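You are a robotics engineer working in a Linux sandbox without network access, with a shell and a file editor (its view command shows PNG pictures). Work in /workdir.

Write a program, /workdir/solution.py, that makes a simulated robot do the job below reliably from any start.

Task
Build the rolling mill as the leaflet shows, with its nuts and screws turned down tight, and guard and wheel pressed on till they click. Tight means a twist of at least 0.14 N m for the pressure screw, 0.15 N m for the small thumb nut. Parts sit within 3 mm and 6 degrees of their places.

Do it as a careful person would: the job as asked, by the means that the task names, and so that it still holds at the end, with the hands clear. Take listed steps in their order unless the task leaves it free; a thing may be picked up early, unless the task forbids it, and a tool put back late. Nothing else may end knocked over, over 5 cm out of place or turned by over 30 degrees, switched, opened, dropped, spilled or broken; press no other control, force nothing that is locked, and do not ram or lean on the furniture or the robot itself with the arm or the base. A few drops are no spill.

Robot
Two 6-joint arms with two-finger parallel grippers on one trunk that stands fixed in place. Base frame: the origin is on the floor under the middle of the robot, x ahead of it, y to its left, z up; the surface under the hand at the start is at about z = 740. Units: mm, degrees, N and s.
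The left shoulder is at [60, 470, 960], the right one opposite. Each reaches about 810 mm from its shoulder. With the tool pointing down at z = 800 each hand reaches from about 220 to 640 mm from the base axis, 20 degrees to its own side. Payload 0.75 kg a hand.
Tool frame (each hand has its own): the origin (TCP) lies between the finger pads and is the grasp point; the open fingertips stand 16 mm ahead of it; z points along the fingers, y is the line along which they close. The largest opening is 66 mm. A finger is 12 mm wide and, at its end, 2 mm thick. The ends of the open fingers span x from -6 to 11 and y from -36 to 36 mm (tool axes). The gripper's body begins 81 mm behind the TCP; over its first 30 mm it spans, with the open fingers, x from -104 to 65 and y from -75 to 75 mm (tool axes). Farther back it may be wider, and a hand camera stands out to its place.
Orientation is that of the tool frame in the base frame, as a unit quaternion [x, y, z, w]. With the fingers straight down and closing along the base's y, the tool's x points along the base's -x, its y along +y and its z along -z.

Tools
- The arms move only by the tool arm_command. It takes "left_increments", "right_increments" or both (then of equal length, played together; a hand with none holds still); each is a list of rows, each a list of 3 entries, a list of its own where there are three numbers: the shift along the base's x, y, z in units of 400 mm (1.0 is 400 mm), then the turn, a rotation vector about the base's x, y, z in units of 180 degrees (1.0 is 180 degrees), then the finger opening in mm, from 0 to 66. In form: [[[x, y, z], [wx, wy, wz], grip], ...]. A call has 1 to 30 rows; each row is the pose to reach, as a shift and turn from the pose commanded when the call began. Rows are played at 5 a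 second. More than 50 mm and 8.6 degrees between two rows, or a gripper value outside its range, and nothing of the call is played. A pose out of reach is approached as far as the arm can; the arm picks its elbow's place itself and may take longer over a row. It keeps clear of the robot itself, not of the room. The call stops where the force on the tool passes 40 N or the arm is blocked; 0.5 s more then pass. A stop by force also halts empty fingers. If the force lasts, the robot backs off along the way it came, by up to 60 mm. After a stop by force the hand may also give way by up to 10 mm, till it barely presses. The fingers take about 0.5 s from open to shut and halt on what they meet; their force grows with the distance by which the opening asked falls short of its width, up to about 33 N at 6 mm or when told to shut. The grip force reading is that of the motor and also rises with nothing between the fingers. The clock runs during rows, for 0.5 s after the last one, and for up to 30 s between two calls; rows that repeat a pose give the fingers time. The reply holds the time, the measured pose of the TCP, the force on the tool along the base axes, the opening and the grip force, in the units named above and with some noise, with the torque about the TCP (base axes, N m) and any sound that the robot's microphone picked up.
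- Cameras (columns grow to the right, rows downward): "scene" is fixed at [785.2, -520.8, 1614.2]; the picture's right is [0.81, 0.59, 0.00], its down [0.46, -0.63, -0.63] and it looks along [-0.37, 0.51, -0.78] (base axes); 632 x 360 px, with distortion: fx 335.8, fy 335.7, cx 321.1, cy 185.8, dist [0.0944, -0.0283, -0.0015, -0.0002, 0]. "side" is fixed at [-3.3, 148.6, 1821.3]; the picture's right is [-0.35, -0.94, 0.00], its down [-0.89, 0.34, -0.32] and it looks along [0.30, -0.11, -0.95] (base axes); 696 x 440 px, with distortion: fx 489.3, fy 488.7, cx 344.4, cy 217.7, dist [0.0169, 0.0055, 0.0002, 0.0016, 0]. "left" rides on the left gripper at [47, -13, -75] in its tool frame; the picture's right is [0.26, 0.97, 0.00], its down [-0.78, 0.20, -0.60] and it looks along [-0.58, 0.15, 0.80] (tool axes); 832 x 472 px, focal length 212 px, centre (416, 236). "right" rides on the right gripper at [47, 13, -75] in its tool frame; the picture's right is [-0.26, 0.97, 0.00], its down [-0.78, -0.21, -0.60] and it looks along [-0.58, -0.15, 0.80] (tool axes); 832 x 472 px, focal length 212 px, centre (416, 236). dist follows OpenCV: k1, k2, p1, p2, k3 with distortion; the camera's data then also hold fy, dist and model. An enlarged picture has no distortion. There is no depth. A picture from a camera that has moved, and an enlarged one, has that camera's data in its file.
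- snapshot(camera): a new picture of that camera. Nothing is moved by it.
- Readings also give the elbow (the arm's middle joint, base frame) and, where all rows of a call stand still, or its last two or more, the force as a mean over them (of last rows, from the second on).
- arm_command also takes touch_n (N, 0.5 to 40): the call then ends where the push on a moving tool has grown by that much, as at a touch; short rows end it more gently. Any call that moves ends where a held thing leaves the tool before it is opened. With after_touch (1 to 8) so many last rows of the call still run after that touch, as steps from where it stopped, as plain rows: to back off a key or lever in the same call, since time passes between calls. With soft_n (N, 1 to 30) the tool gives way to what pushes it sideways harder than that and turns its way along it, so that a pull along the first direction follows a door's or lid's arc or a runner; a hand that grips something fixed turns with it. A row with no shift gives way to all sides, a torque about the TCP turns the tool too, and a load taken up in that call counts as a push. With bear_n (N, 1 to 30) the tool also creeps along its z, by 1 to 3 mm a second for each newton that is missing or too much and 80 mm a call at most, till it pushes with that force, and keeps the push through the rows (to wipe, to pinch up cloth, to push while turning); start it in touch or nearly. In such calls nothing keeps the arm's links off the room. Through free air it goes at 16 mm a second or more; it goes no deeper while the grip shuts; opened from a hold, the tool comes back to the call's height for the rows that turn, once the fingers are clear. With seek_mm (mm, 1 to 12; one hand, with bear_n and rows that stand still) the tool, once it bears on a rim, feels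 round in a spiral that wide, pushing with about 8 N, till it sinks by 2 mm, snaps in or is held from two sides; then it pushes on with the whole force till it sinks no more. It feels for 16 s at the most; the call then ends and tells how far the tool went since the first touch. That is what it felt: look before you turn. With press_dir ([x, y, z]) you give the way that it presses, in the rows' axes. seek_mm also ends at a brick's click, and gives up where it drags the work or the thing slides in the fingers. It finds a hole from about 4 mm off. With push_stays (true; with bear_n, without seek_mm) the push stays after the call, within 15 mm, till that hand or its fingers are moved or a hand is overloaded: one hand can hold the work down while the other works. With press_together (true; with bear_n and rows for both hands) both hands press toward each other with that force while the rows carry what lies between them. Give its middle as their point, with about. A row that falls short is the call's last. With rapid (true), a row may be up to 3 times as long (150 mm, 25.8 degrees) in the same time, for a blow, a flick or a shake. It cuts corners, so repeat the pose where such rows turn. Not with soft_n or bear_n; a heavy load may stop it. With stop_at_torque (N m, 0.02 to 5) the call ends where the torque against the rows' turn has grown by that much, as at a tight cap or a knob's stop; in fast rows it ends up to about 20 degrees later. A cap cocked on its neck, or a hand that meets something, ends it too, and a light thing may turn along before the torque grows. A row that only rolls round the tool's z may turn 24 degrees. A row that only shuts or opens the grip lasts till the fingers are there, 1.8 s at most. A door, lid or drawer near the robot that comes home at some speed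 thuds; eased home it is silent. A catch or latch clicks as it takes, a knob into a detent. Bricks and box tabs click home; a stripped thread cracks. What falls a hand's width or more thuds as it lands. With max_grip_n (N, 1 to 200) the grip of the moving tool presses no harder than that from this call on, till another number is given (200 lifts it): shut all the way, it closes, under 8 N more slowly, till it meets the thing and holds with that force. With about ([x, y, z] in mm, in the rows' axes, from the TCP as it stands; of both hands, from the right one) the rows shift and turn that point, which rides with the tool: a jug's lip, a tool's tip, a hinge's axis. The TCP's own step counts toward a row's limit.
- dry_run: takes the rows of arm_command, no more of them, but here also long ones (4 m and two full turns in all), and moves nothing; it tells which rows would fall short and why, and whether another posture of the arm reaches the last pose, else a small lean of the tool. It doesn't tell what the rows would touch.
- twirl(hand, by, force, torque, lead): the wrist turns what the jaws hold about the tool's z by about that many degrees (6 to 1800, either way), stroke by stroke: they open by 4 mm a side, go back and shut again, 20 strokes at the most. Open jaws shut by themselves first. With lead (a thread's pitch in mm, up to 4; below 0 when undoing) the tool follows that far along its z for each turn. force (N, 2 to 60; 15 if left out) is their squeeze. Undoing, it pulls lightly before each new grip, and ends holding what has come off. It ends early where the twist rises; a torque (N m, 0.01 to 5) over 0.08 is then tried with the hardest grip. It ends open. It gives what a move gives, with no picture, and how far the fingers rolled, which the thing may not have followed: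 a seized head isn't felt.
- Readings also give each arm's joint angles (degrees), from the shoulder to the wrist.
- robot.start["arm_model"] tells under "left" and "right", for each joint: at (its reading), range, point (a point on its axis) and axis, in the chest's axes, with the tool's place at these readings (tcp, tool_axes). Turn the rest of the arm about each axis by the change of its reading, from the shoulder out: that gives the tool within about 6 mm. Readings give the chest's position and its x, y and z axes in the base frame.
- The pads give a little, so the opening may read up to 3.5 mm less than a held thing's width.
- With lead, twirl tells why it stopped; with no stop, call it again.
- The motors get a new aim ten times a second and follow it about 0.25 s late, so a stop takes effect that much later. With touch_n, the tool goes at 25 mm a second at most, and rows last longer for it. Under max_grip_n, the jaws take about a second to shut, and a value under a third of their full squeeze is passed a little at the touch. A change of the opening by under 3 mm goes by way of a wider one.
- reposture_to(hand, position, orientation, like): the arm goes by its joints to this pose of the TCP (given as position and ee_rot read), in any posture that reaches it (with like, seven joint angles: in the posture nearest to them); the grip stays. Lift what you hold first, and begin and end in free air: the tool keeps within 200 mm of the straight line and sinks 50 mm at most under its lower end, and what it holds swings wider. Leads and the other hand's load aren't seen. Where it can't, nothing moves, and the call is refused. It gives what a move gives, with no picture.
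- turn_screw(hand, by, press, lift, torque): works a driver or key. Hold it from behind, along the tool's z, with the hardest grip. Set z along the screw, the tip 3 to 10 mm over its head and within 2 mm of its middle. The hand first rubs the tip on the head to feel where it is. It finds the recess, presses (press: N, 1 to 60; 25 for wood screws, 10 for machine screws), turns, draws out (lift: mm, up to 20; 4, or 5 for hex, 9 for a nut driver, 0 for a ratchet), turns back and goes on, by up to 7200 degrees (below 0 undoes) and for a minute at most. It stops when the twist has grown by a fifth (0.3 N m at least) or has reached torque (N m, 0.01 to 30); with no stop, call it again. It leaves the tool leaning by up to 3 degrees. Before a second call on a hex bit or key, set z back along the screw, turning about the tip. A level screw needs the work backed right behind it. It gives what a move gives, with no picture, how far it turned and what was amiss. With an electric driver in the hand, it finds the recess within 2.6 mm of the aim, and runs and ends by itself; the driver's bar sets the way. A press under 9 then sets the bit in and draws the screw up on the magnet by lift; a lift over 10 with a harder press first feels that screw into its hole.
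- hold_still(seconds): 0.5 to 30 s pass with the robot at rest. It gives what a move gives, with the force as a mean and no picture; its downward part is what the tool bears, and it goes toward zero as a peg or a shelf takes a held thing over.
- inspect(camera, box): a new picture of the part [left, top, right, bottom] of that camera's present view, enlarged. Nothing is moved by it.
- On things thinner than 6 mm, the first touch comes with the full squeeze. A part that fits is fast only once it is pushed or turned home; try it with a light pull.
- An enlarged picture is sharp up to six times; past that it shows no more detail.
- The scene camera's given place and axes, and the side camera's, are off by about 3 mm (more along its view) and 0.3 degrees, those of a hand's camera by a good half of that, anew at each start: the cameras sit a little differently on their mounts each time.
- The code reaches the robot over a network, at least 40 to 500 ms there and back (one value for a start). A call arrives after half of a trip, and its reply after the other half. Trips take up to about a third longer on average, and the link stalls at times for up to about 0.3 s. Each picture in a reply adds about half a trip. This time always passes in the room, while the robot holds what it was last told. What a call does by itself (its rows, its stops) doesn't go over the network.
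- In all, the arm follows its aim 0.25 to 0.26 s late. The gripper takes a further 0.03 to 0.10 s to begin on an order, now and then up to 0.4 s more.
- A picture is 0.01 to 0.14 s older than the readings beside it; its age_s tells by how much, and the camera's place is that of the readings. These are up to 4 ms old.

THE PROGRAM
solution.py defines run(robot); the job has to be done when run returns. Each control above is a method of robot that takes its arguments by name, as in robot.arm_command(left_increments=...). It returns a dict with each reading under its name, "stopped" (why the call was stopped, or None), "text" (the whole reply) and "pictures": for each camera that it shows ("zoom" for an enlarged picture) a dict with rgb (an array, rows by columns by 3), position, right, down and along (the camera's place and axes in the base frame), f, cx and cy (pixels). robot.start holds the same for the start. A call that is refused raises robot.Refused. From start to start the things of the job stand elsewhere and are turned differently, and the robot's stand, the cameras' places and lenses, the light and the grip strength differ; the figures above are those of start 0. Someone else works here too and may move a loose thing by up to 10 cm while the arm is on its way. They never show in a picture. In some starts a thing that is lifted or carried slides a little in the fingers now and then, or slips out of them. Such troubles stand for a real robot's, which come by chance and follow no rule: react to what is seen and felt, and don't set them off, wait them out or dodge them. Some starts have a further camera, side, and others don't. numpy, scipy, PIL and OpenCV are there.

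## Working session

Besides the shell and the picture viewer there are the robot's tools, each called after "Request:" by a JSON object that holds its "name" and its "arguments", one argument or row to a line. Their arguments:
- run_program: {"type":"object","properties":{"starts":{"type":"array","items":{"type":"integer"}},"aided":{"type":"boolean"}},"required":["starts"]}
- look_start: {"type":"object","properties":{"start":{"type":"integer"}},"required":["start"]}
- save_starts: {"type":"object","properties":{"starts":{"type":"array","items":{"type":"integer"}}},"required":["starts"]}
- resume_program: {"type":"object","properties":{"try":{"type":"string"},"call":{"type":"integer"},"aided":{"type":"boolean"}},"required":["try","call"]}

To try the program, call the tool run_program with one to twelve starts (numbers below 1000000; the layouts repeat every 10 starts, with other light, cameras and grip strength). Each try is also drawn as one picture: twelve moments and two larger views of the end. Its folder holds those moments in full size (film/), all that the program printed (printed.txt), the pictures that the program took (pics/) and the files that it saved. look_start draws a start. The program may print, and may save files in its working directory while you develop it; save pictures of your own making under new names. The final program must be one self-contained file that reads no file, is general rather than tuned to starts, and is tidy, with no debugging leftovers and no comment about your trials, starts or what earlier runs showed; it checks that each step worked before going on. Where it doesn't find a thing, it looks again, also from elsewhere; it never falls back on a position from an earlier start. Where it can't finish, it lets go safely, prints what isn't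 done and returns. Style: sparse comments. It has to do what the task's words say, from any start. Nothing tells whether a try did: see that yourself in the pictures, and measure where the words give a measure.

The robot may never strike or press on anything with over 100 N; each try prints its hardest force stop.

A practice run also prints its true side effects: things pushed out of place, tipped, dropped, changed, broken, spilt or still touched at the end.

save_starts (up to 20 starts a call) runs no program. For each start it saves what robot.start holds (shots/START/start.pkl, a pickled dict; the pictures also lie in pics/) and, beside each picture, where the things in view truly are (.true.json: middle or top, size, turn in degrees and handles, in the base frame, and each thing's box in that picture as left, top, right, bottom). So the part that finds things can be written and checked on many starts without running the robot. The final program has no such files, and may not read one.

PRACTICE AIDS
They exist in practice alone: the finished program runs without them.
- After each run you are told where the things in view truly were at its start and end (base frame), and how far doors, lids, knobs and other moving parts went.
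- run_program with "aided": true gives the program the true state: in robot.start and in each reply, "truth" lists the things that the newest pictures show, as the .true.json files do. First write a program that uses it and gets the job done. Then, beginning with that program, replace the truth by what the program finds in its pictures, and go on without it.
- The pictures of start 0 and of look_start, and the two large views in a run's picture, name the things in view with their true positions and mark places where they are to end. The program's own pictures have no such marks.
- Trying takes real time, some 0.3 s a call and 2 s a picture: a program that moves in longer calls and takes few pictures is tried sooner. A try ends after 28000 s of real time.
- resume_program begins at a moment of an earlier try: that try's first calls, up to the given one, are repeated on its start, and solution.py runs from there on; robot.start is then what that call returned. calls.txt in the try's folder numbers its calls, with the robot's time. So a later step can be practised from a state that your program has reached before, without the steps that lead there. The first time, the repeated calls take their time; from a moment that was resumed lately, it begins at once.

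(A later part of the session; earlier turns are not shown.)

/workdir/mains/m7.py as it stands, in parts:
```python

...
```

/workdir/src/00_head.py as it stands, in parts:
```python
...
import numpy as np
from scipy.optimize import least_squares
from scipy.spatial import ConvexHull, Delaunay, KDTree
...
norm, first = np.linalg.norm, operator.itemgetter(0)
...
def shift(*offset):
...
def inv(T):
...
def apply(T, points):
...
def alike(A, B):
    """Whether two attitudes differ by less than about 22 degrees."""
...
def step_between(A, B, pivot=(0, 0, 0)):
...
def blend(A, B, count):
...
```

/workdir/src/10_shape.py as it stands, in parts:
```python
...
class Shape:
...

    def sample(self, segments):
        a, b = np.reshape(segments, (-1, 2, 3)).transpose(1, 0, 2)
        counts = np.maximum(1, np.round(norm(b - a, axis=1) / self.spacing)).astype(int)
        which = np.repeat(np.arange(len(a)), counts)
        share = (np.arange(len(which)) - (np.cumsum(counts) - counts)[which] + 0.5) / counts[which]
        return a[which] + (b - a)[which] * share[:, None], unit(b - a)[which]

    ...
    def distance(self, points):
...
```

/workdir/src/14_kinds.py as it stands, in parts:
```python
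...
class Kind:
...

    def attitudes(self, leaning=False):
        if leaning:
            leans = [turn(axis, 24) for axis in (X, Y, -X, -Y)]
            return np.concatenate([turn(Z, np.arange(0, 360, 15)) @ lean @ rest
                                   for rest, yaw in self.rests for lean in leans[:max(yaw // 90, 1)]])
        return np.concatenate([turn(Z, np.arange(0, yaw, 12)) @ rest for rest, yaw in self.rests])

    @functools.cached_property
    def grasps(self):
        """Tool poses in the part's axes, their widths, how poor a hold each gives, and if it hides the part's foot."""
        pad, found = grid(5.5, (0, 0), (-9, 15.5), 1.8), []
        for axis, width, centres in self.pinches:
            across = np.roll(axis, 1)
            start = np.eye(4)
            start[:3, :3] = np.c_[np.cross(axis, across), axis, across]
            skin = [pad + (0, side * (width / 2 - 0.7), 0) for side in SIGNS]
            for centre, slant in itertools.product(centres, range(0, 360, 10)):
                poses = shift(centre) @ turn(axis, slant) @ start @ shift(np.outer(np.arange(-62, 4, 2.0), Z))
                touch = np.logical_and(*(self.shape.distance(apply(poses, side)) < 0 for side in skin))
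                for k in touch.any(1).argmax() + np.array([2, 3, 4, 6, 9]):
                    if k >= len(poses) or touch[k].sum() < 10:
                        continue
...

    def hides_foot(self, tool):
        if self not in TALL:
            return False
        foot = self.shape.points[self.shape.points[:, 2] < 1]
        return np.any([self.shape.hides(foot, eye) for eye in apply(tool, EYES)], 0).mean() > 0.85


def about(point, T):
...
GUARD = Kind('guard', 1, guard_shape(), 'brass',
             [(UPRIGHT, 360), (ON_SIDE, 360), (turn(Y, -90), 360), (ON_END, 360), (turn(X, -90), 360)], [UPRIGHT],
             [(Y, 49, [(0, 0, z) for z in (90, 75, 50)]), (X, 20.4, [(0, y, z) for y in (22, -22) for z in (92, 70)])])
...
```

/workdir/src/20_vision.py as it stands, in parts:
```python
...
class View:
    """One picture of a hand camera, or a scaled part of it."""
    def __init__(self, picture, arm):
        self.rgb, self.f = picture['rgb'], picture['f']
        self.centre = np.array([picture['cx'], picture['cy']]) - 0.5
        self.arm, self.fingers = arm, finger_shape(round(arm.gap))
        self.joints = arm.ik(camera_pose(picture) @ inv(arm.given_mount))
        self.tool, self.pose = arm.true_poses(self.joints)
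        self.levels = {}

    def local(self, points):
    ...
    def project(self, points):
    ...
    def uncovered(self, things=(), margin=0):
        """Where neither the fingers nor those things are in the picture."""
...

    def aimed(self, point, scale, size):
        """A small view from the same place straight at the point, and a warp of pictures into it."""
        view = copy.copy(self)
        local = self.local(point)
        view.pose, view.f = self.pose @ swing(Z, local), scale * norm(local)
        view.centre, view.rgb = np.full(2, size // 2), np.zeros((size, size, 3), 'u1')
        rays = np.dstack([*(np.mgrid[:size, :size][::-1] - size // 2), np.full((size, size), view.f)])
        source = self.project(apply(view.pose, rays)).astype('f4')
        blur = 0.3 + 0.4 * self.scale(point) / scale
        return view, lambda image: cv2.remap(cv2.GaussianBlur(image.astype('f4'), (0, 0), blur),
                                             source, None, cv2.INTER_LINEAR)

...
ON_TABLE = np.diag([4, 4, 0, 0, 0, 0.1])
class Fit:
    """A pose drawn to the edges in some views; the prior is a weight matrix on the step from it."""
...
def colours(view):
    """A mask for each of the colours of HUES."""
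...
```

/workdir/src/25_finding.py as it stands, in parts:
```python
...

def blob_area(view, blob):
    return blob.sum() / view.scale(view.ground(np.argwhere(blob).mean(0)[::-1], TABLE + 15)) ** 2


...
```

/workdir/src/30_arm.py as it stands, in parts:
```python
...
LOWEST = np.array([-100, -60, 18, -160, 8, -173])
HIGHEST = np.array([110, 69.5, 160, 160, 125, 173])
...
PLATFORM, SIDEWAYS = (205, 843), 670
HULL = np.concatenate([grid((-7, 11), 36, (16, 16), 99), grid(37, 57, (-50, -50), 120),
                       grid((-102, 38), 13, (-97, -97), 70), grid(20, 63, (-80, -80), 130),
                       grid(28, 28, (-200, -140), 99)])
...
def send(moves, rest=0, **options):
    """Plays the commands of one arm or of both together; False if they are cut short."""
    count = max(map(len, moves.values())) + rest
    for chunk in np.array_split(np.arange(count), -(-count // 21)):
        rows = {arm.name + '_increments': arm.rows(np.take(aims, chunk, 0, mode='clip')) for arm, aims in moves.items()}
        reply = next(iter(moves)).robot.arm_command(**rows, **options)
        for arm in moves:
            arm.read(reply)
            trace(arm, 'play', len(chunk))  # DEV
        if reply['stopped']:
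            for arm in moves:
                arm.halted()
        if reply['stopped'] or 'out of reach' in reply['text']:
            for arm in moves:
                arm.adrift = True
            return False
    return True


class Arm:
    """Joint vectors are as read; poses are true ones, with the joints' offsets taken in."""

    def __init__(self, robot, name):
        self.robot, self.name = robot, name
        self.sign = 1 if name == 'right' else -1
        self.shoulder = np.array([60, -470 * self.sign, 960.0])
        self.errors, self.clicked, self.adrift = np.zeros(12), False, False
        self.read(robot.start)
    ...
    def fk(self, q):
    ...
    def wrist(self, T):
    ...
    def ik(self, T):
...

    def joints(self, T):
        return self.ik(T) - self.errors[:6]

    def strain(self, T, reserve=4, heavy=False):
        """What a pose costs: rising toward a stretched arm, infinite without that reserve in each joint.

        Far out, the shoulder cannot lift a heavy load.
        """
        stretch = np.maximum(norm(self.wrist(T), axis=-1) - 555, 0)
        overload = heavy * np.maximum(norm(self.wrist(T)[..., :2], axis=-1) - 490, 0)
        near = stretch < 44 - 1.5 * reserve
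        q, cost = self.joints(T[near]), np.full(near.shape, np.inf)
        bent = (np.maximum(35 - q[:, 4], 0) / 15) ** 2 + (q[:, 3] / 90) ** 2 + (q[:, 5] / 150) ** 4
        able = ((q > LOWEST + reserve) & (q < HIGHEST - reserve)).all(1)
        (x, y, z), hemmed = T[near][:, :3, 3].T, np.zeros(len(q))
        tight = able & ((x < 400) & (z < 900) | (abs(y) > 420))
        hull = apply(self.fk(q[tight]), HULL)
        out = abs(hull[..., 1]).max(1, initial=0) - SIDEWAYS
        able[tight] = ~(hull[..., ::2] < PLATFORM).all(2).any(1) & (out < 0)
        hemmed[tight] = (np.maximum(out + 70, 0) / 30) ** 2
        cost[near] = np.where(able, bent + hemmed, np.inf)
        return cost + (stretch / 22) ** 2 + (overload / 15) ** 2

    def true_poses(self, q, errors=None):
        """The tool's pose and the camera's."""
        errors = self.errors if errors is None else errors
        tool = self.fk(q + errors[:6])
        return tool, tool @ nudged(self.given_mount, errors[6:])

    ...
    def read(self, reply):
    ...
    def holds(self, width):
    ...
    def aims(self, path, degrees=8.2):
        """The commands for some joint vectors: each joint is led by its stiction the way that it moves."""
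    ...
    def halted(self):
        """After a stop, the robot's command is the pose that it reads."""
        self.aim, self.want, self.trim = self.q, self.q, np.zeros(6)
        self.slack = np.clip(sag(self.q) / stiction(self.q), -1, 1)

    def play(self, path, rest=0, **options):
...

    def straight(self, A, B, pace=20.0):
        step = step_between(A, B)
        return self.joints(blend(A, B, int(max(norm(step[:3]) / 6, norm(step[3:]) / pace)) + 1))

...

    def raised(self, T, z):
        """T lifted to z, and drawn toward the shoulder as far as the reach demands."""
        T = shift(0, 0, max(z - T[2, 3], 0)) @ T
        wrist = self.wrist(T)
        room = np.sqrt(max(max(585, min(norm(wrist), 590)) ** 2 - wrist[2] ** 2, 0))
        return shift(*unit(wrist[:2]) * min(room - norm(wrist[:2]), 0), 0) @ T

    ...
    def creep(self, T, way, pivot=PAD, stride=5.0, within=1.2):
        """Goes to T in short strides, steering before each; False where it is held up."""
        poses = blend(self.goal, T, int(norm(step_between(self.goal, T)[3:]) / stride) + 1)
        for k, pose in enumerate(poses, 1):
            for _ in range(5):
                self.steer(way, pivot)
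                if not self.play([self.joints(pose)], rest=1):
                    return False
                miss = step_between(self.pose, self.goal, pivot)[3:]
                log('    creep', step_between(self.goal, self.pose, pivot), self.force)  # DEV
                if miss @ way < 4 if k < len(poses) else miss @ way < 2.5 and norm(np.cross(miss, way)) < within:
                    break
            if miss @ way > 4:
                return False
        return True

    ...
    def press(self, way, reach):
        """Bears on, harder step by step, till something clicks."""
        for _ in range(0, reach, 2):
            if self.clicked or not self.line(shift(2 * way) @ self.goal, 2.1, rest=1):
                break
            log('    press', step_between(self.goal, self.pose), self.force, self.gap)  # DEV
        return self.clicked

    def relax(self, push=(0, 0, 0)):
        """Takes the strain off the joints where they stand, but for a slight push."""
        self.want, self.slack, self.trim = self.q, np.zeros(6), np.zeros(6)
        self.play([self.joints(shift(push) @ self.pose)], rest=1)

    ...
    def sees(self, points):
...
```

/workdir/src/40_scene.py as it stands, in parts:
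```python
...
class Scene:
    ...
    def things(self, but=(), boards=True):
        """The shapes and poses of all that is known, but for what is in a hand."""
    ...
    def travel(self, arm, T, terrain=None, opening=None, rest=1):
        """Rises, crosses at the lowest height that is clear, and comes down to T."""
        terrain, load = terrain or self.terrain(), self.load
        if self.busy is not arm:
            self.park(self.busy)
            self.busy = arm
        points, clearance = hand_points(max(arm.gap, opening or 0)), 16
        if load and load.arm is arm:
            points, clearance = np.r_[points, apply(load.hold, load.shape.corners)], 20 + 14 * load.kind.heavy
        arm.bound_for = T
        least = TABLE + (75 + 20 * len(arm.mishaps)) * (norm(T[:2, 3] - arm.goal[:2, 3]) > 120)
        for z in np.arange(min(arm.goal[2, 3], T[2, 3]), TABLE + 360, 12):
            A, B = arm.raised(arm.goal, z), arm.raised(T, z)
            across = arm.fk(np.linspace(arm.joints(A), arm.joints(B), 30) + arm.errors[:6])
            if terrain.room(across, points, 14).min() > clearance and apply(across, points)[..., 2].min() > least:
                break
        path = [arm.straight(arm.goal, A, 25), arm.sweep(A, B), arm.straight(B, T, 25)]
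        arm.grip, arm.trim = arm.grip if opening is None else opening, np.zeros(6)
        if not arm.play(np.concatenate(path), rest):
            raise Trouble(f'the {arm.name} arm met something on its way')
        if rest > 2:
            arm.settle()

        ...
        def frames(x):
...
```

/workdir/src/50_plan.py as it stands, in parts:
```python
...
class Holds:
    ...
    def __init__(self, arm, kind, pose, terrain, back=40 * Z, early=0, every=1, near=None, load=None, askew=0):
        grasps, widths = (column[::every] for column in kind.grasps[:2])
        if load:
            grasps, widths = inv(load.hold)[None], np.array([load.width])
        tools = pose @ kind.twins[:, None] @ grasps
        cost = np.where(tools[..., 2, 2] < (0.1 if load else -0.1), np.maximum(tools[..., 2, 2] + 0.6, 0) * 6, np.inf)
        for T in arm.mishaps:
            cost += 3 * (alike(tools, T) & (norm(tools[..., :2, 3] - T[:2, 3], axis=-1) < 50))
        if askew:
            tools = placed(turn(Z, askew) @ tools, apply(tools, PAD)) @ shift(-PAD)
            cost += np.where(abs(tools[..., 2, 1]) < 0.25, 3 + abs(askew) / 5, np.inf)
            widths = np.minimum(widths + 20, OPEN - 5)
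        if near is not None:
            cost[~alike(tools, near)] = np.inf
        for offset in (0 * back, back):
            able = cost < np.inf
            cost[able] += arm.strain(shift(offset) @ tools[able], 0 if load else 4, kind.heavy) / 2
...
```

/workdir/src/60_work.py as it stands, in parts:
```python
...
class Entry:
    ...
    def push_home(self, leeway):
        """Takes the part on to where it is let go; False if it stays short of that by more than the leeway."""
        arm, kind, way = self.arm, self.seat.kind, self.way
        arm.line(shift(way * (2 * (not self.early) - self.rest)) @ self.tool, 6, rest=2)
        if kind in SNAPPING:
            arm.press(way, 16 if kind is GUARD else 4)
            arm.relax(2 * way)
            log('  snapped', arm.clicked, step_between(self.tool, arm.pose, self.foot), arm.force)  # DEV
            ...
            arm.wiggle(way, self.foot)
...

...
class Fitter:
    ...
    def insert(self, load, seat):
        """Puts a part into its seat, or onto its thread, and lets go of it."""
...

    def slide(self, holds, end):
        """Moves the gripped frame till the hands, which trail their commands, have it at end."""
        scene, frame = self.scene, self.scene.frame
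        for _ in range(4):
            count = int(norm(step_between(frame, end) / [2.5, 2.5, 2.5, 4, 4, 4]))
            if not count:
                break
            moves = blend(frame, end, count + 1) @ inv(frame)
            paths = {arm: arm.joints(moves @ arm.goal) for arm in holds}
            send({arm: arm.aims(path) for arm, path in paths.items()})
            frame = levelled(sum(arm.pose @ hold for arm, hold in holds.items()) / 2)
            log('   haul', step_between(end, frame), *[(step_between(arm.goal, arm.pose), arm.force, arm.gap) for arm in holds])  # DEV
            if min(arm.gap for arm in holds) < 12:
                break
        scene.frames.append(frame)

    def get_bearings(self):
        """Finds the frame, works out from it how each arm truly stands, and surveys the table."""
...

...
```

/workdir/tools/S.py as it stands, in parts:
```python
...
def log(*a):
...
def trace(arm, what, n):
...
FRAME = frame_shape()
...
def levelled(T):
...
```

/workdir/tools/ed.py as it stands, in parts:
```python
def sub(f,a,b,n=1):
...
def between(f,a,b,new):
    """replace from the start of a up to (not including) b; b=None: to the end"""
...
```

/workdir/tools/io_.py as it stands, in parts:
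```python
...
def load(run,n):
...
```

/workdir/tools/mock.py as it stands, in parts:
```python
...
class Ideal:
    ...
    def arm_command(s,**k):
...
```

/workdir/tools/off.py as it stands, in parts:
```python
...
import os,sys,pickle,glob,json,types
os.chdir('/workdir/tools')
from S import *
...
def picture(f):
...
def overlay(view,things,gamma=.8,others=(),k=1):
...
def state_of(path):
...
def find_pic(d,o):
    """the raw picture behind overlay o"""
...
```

View /workdir/pics/m.png

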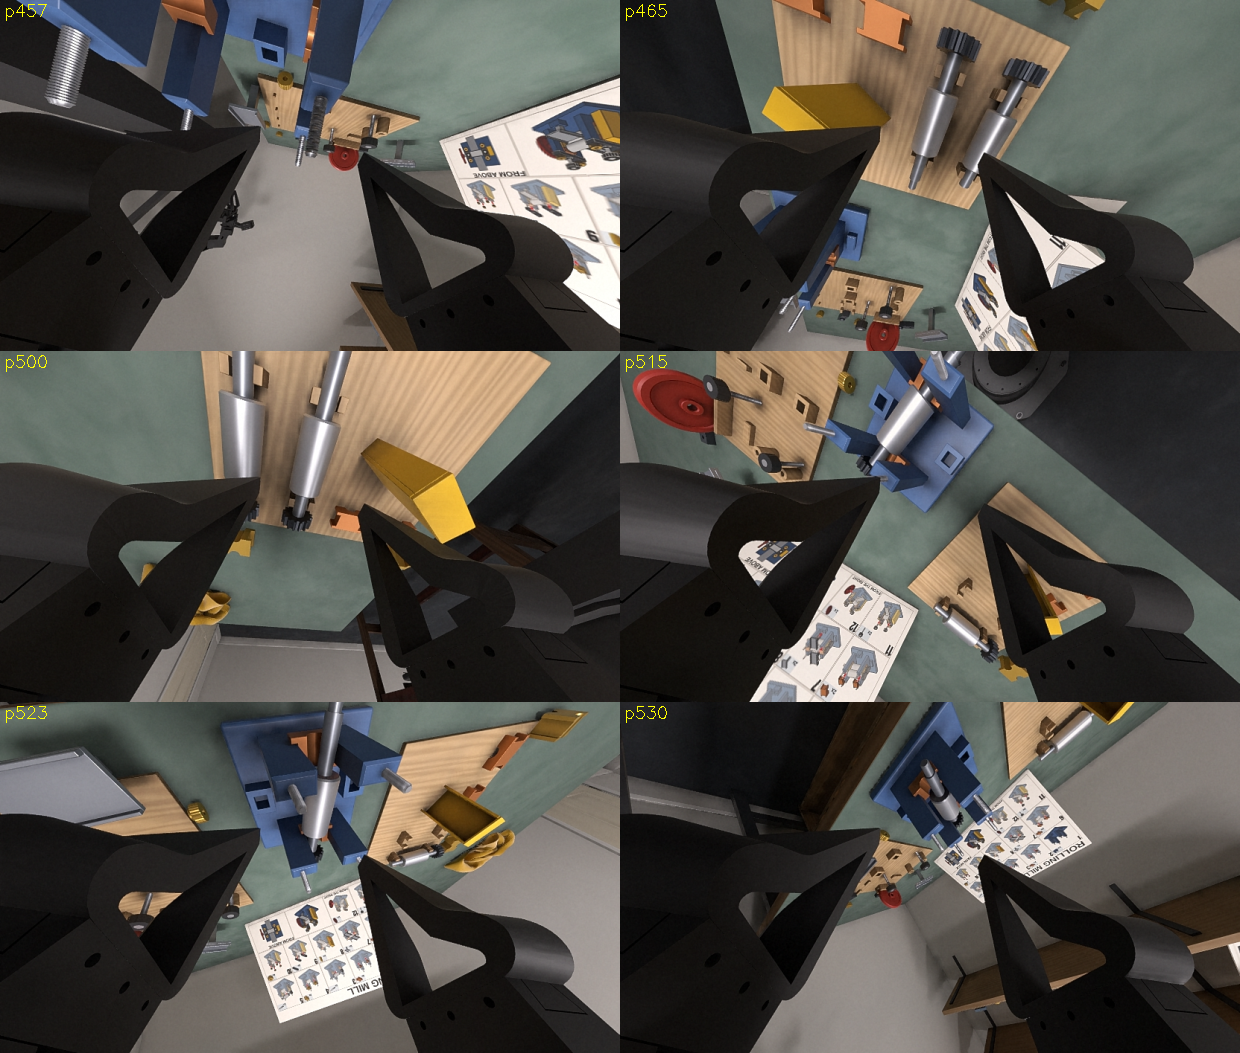

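```bash
cd /workdir && cat > /tmp/e.py <<'E'
import sys; sys.path.insert(0,'/workdir/tools')
from ed import *
A='30_arm.py'
# joints without wrapping along a path
sub(A,"""    def joints(self, T):
        return self.ik(T) - self.errors[:6]
""","""    def joints(self, T, like=0):
        \"\"\"Of angles that are whole turns apart, those nearest to like.\"\"\"
        return (self.ik(T) - self.errors[:6] - like + 180) % 360 - 180 + like
""")
between(A,"    def straight(","    def raised(",'''    def straight(self, q, T, pace=20.0):
        """Joint vectors that go on from q, in a straight line, to T."""
        start = self.fk(q + self.errors[:6])
        step = step_between(start, T)
        return self.joints(blend(start, T, int(max(norm(step[:3]) / 6, norm(step[3:]) / pace)) + 1), q)

    def line(self, T, pace=20.0, rest=0, **options):
        return self.play(self.straight(self.want, T, pace), rest, **options)

    def sweep(self, start, end):
        """Joint vectors from one to another, setting off and arriving softly."""
        path = np.linspace(start, end, 41)
        steps = step_between(self.fk(path[:-1]), self.fk(path[1:]))
        rows = np.maximum(norm(steps[:, :3], axis=1) / 7.2, norm(steps[:, 3:], axis=1) / 38)
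        rows = np.r_[0, np.cumsum(rows)]
        speeds = np.minimum(0.35 + 0.35 * np.arange(int(rows[-1]) + 3), 1)
        at = np.cumsum(np.minimum(speeds, speeds[::-1]))
        return np.transpose([np.interp(at / at[-1] * rows[-1], rows, q) for q in path.T])

''')
sub(A,"if not self.play([self.joints(pose)], rest=1):","if not self.play([self.joints(pose, self.want)], rest=1):")
sub(A,"self.play([self.joints(shift(push) @ self.pose)], rest=1)","self.play([self.joints(shift(push) @ self.pose, self.q)], rest=1)")
sub('40_scene.py',"""            A, B = arm.raised(arm.goal, z), arm.raised(T, z)
            across = arm.fk(np.linspace(arm.joints(A), arm.joints(B), 30) + arm.errors[:6])
""","""            up, down = arm.straight(arm.want, arm.raised(arm.goal, z), 25), arm.straight(end, arm.raised(T, z), 25)
            across = arm.fk(np.linspace(up[-1], down[-1], 30) + arm.errors[:6])
""")
sub('40_scene.py',"        arm.bound_for = T\n","        arm.bound_for, end = T, arm.joints(T)\n")
sub('40_scene.py',"        path = [arm.straight(arm.goal, A, 25), arm.sweep(A, B), arm.straight(B, T, 25)]\n","        path = [up, arm.sweep(up[-1], down[-1]), down[-2::-1], [end]]\n")
sub('60_work.py',"arm.joints(moves @ arm.goal) for","arm.joints(moves @ arm.goal, arm.want) for")
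between(A,"        reply = next(iter(moves)).robot.arm_command(","class Arm:",'''        try:
            reply = robot.arm_command(**rows, **options)
        except robot.Refused:
            for arm in moves:
                arm.halted()
            raise
        for arm in moves:
            arm.read(reply)
            trace(arm, 'play', len(chunk))  # DEV
            arm.adrift |= 'out of reach' in reply['text']
            if reply['stopped']:
                arm.halted()
        if reply['stopped'] or 'out of reach' in reply['text']:
            return False
    return True


''')
sub(A,"    count = max(map(len, moves.values())) + rest\n","    robot, count = next(iter(moves)).robot, max(map(len, moves.values())) + rest\n")
sub(A,"        self.aim, self.want, self.trim = self.q, self.q, np.zeros(6)\n","        self.aim, self.want, self.trim, self.adrift = self.q, self.q, np.zeros(6), True\n")
# clearance from the platform, and mishaps in every choice
between(A,"    def strain(","    def true_poses(",'''    def strain(self, T, reserve=4, heavy=False):
        """What a pose costs: rising toward a stretched arm, infinite without that reserve in each joint.

        Far out, the shoulder cannot lift a heavy load. Poses like those of recent mishaps cost more.
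        """
        stretch = np.maximum(norm(self.wrist(T), axis=-1) - 555, 0)
        overload = heavy * np.maximum(norm(self.wrist(T)[..., :2], axis=-1) - 490, 0)
        near = stretch < 44 - 1.5 * reserve
        cost, T = np.full(near.shape, np.inf), T[near]
        q, (x, y, z) = self.joints(T), T[:, :3, 3].T
        awkward = (np.maximum(35 - q[:, 4], 0) / 15) ** 2 + (q[:, 3] / 90) ** 2 + (q[:, 5] / 150) ** 4
        able = ((q > LOWEST + reserve) & (q < HIGHEST - reserve)).all(1)
        tight = able & ((x < 420) & (z < 920) | (abs(y) > 420))
        hull = apply(self.fk(q[tight]), HULL)
        inward = SIDEWAYS - abs(hull[..., 1]).max(1, initial=0)
        clear = (hull[..., ::2] - PLATFORM).max(2).min(1, initial=np.inf)
        able[tight] = (clear > 5 + 1.5 * reserve) & (inward > 0)
        awkward[tight] += (np.maximum(70 - inward, 0) / 30) ** 2 + (np.maximum(30 - clear, 0) / 12) ** 2
        for mishap in self.mishaps:
            awkward += (1 + 2 * alike(T, mishap)) * (norm((T - mishap)[:, :2, 3], axis=1) < 50)
        cost[near] = np.where(able, awkward, np.inf)
        return cost + (stretch / 22) ** 2 + (overload / 15) ** 2

''')
sub('50_plan.py',"""        for T in arm.mishaps:
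            cost += 3 * (alike(tools, T) & (norm(tools[..., :2, 3] - T[:2, 3], axis=-1) < 50))
""","")
sub(A,'''        """Bears on, harder step by step, till something clicks."""
        for _ in range(0, reach, 2):
            if self.clicked or not self.line(''','''        """Bears on, harder step by step, till something clicks or the jaws are forced apart."""
        gap = self.gap
        for _ in range(0, reach, 2):
            if self.clicked or self.gap > gap + 1 or not self.line(''')
sub('60_work.py',"arm.press(way, 16 if kind is GUARD else 4)","arm.press(way, 16 if kind is GUARD else 10)")
# hauling goes on through stops
between('60_work.py',"    def slide(","    def get_bearings(",'''    def slide(self, holds, end):
        """Moves the gripped frame, tug after tug while it gains, till the hands have it at end."""
        scene, frame, pace, left = self.scene, self.scene.frame, 1, [np.inf] * 3
        for _ in range(40):
            left.append(norm(step_between(frame, end) / [2.5, 2.5, 2.5, 4, 4, 4]))
            if not 1 < left[-1] < left[-4] - 0.5 or min(arm.gap for arm in holds) < 12:
                break
            moves = blend(frame, end, int(left[-1] / pace) + 1) @ inv(frame)
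            whole = send({arm: arm.aims(arm.joints(moves @ arm.goal, arm.want)) for arm in holds})
            frame, pace = levelled(sum(arm.pose @ hold for arm, hold in holds.items()) / 2), 1 if whole else 2
            log('   haul', step_between(end, frame), *[(step_between(arm.goal, arm.pose)[3:], arm.force, arm.gap) for arm in holds])  # DEV
        scene.frames.append(frame)

''')
sub('10_shape.py',"    def sample(self, segments):",'''    @functools.cached_property
    def body(self):
        """Points spread through the solids."""
        points = np.random.default_rng(0).uniform(self.corners.min(0), self.corners.max(0), (3000, 3))
        return points[self.distance(points) < 0][:200]

    def sample(self, segments):''')
sub('25_finding.py',"def blob_area(",'''def presence(kind, fit, views, others):
    """Like likeness, for a part among other things: the edges match, and what shows of it has its colour."""
    points, shades = apply(fit.pose, kind.shape.body), []
    for view in views:
        columns, rows = np.round(view.project(points[view.sees(points, others)])).astype(int).T
        shades += list(view.shade(kind.colour)[rows, columns])
    fit.info = (fit.score, np.mean(shades or 0), len(shades) / len(points) / len(views))  # DEV
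    return fit.score * np.sqrt(np.mean(shades or 0)) * min(4 * len(shades) / len(points) / len(views), 1)


def hunt(kind, views, others, alike, space):
    """The likeness and best fit of a part, in any attitude, to its colour in views of a space 2 x 130 mm wide.

    alike are those of the other things that have this colour themselves.
    """
    shape, cells = kind.shape, np.moveaxis(np.mgrid[-130:131:4, -130:131:4, 2:180:4], 0, -1)
    points, votes, chance = apply(space, cells.reshape(-1, 3)), 0, np.random.default_rng(0)
    for view in views:
        chart = np.where(view.shade(kind.colour), 1, np.where(view.uncovered(others), -1, -0.3))
        pixels = view.project(points).reshape(len(cells), -1, 2).astype('f4')
        votes += cv2.remap((chart * view.uncovered(alike, 1)).astype('f4'), pixels, None, cv2.INTER_LINEAR).ravel()
    for other, T in others:
        for at in np.array_split(np.flatnonzero((votes > 0) & (norm(points - apply(T, other.centre), axis=1) < other.radius)), 9):
            votes[at[other.distance(apply(inv(T), points[at])) < -1]] = -1
    votes = votes.reshape(cells.shape[:3]) / len(views)

    def support(poses):
        at = (apply(poses, shape.body) - cells[0, 0, 0]) / 4
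        return ndimage.map_coordinates(votes, np.moveaxis(at, -1, 0), order=1, cval=-0.5).mean(-1)

    def scattered(poses, count, degrees, mm):
        moves = shift(chance.normal(0, mm, (count, len(poses), 3)))
        moves[..., :3, :3] = Rotation.from_rotvec(chance.normal(0, degrees, (count * len(poses), 3)), degrees=True) \\
            .as_matrix().reshape(count, -1, 3, 3)
        return poses @ about(shape.centre, moves)

    heaps = ndimage.gaussian_filter(np.maximum(votes, 0) ** 2, 2)
    peaks = np.flatnonzero(heaps == ndimage.maximum_filter(heaps, 7))
    seeds = cells.reshape(-1, 3)[peaks[np.argsort(-heaps.ravel()[peaks])[:3]]]
    poses = scattered(shift(seeds - shape.centre), 900, 200, shape.radius / 6).reshape(-1, 4, 4)
    poses = poses[np.argsort(-support(poses))[:60]]
    for spread in np.geomspace(1, 0.15, 8):
        tries = np.r_[[poses], scattered(poses, 24, 15 * spread, 5 * spread)]
        poses = tries[support(tries).argmax(0), np.arange(len(poses))]
    fits = []
    for T in poses[np.argsort(-support(poses))]:
        if len(fits) < 10 and not any(kind.same_pose(T, start) for start, _ in fits):
            fits.append((T, Fit(shape, space @ T, views, 4, others)))
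    log('  hunt', kind.name, seeds.tolist(), [(round(float(support(T)), 2), round(float(presence(kind, f, views, others)), 2)) for T, f in fits])  # DEV
    return max(((presence(kind, fit, views, others), fit) for _, fit in fits), key=first)


def blob_area(''')
sub('14_kinds.py',"    def hides_foot(self, tool):",'''    def same_pose(self, A, B, mm=4):
        return (alike(A @ self.twins, B) & (norm(apply(A, self.shape.centre) - apply(B, self.shape.centre)) < mm)).any()

    def hides_foot(self, tool):''')
sub('20_vision.py',"        self.levels = {}\n","        self.levels, self.masks = {}, {}\n")
sub('20_vision.py',"    def aimed(self,",'''    def shade(self, colour):
        """Where the picture has that colour, taking copper and brass for one."""
        masks = self.masks = self.masks or colours(self)
        return masks['copper'] | masks['brass'] if colour in ('copper', 'brass') else masks[colour]

    def aimed(self,''')
sub('00_head.py',"from scipy.optimize","from scipy import ndimage\nfrom scipy.optimize")
E
python3 /tmp/e.py && sed -i 's/def hunt(kind, views, others, alike, space)/def hunt(kind, views, others, kin, space)/; s/    alike are those of/    kin are those of/; s/view.uncovered(alike, 1)/view.uncovered(kin, 1)/' src/25_finding.py && python3 build.py mains/m7.py && python3 tools/lint.py
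cat > tools/t18.py <<'E'
from off import *
import time,S
S.log=print
def case(d,state,kind,pics):
    f=state_of(f'{d}/{state}.pkl'); sc=f.scene; views=[]
    others=sc.things(boards=False)
    for n in pics:
        p=glob.glob(f'{d}/pics/{n:03d}_*.png')[0]; arm=sc.arms['right' in p]; arm.gap=66; v=View(picture(p),arm)
        fit=Fit(FRAME,sc.frame,[v],6,others[1:],ON_TABLE); print(n,round(fit.score,2),round(fit.seen,2),step_between(sc.frame,fit.pose))
        if fit.score>.5: v.pose,v.tool=(sc.frame@inv(fit.pose)@T for T in (v.pose,v.tool))
        views.append(v)
    kin=[(p.kind.shape,p.pose if p.seat is None else sc.frame@p.seat) for p in sc.parts if (p.kind.colour=='grey')==(kind.colour=='grey')]
    t=time.time(); q,fit=hunt(kind,views,others,kin,sc.frame); print(q,fit.info,'t',time.time()-t); print(inv(sc.frame)@fit.pose)
    ims=[]
    for v in views:
        im=overlay(v,[(kind.shape,fit.pose)],others=others,k=3); c=(v.project(apply(fit.pose,kind.shape.centre))*3).astype(int); im=cv2.copyMakeBorder(im,400,400,400,400,0); c=np.clip(c,-150,[2650,1560])+400; ims.append(im[c[1]-200:c[1]+200,c[0]-200:c[0]+200])
    cv2.imwrite('/workdir/pics/m.png',np.hstack(ims))
if __name__=='__main__':
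    case('/workdir/runs/'+sys.argv[1],sys.argv[2],eval(sys.argv[3]),eval(sys.argv[4]))
E
cd tools && python3 t18.py 040_start49 failed2 LONG 515,523,530,535
```

```text
2633 lines
attribute? holds items 2581
515 0.77 0.81 [-0.09  0.04  0.05 -0.25 -0.31 -0.37]
523 0.8 0.88 [ 0.27 -0.15  0.   -0.34  1.22 -1.03]
530 0.81 0.9 [ 0.25 -0.04  0.15  0.66  1.66 -1.12]
535 0.7 0.82 [ 0.4  -0.12 -0.08 -0.88  1.35  0.31]
  hunt long roller [[-10, 2, 70], [-130, 70, 130], [-6, -46, 162]] [(0.79, 0.55), (0.78, 0.71), (0.78, 0.46), (0.78, 0.62), (0.75, 0.57), (0.75, 0.41), (0.73, 0.34), (0.73, 0.49), (0.69, 0.35)]
0.7134888171266431 (np.float64(0.731883509710586), np.float64(0.9503649635036496), 0.85625) t 1.2672834396362305
[[ 0.99  0.05  0.16  1.07]
 [-0.17  0.3   0.94  0.1 ]
 [-0.01 -0.95  0.3  66.86]
 [ 0.    0.    0.    1.  ]]
```

View /workdir/pics/m.png

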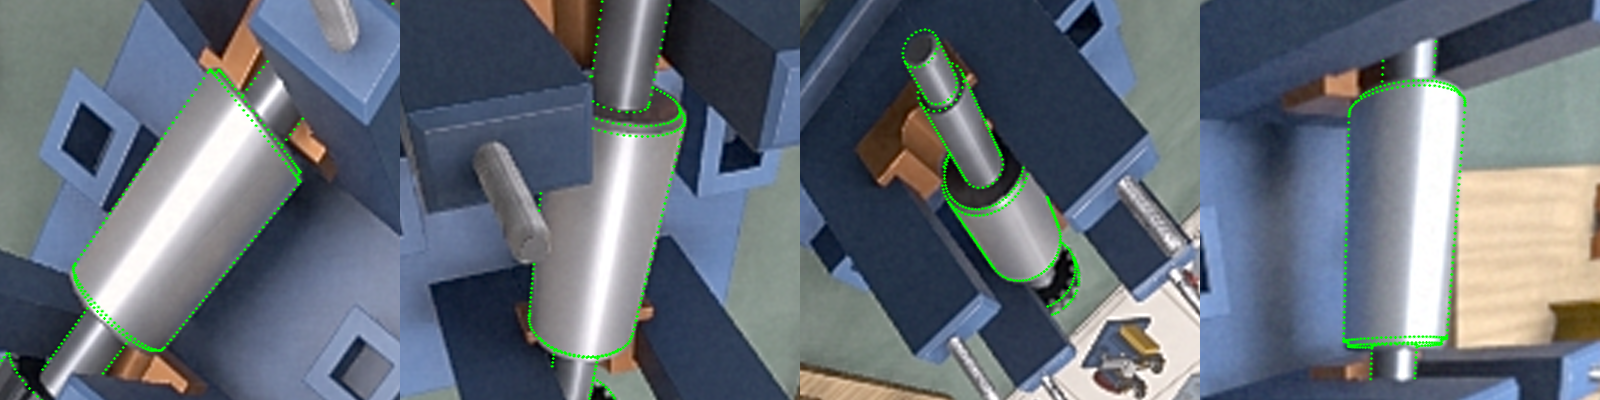

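```bash
cd /workdir && ls runs/039_start48/*.pkl; tools/T 39 48 | cut -c1-150 | tail -14; cat > tools/t19.py <<'E'
from off import *
d='/workdir/runs/039_start48'; p=find_pic(d,181); n=int(os.path.basename(p).split('_')[0]); print(n)
print([os.path.basename(f) for f in sorted(glob.glob(d+'/pics/*t.png'),key=lambda f:int(os.path.basename(f).split('_')[0])) if n<int(os.path.basename(f).split('_')[0])<n+90])
E
cd tools; python3 t19.py
```

```text
runs/039_start48/end.pkl
runs/039_start48/failed16.pkl
runs/039_start48/hauled.pkl
runs/039_start48/surveyed.pkl
runs/039_start48/trace.pkl
1653:TROUBLE a nut was not found
1784:lost nut [741.56 144.08 757.68]
1785:TROUBLE there is no way to bring a nut to its place
1928:lost nut [740.92 144.03 758.03]
1929:TROUBLE there is no way to bring a nut to its place
2074:TROUBLE a nut was not found
2099:lost nut [731.38 153.49 757.72]
2100:TROUBLE there is no way to bring a nut to its place
2117:lost nut [717.98 135.54 759.4 ]
2118:TROUBLE there is no way to bring a nut to its place
2149:TROUBLE there is no way to bring a nut to its place
2150:FAILED 16 nut there is no way to bring a nut to its place
<2202:17@3935> <2261:18@4115> 2288:SOUND 4156.50 heard: snap
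<2291:19@4162> 
1250
['1254_right.png', '1258_right.png', '1262_right.png', '1271_right.png', '1278_right.png', '1283_right.png', '1292_left.png', '1294_left.png', '1298_right.png', '1310_right.png', '1323_right.png']
```

```bash
cd /workdir/tools && python3 t18.py 039_start48 failed16 NUT 1262,1271,1278,1283,1292
```

```text
1262 0.86 0.19 [0.2  0.18 0.16 0.64 0.72 1.04]
1271 0.79 0.29 [-0.19  0.1  -0.01  0.66  0.03 -0.66]
1278 0.81 0.4 [-0.03 -0.09  0.06  0.61  0.04  0.21]
1283 0.78 0.46 [-0.13  0.01  0.16  0.73 -0.97  0.2 ]
1292 0.84 0.2 [-0.05  0.08 -0.11 -0.08  0.07  0.81]
  hunt nut [[42, -74, 30], [130, -6, 2], [-22, -114, 178]] [(0.41, 0.75), (0.4, 0.58), (0.4, 0.58), (0.4, 0.61), (0.4, 0.56), (0.4, 0.6), (0.39, 0.53), (0.39, 0.52), (0.39, 0.53), (0.38, 0.53)]
0.7469348972401076 (np.float64(0.7849028118882615), np.float64(0.9055944055944056), 0.572) t 1.2323598861694336
[[  0.26   0.08  -0.96  50.12]
 [ -0.96  -0.08  -0.26 -71.6 ]
 [ -0.1    0.99   0.05  25.92]
 [  0.     0.     0.     1.  ]]
```

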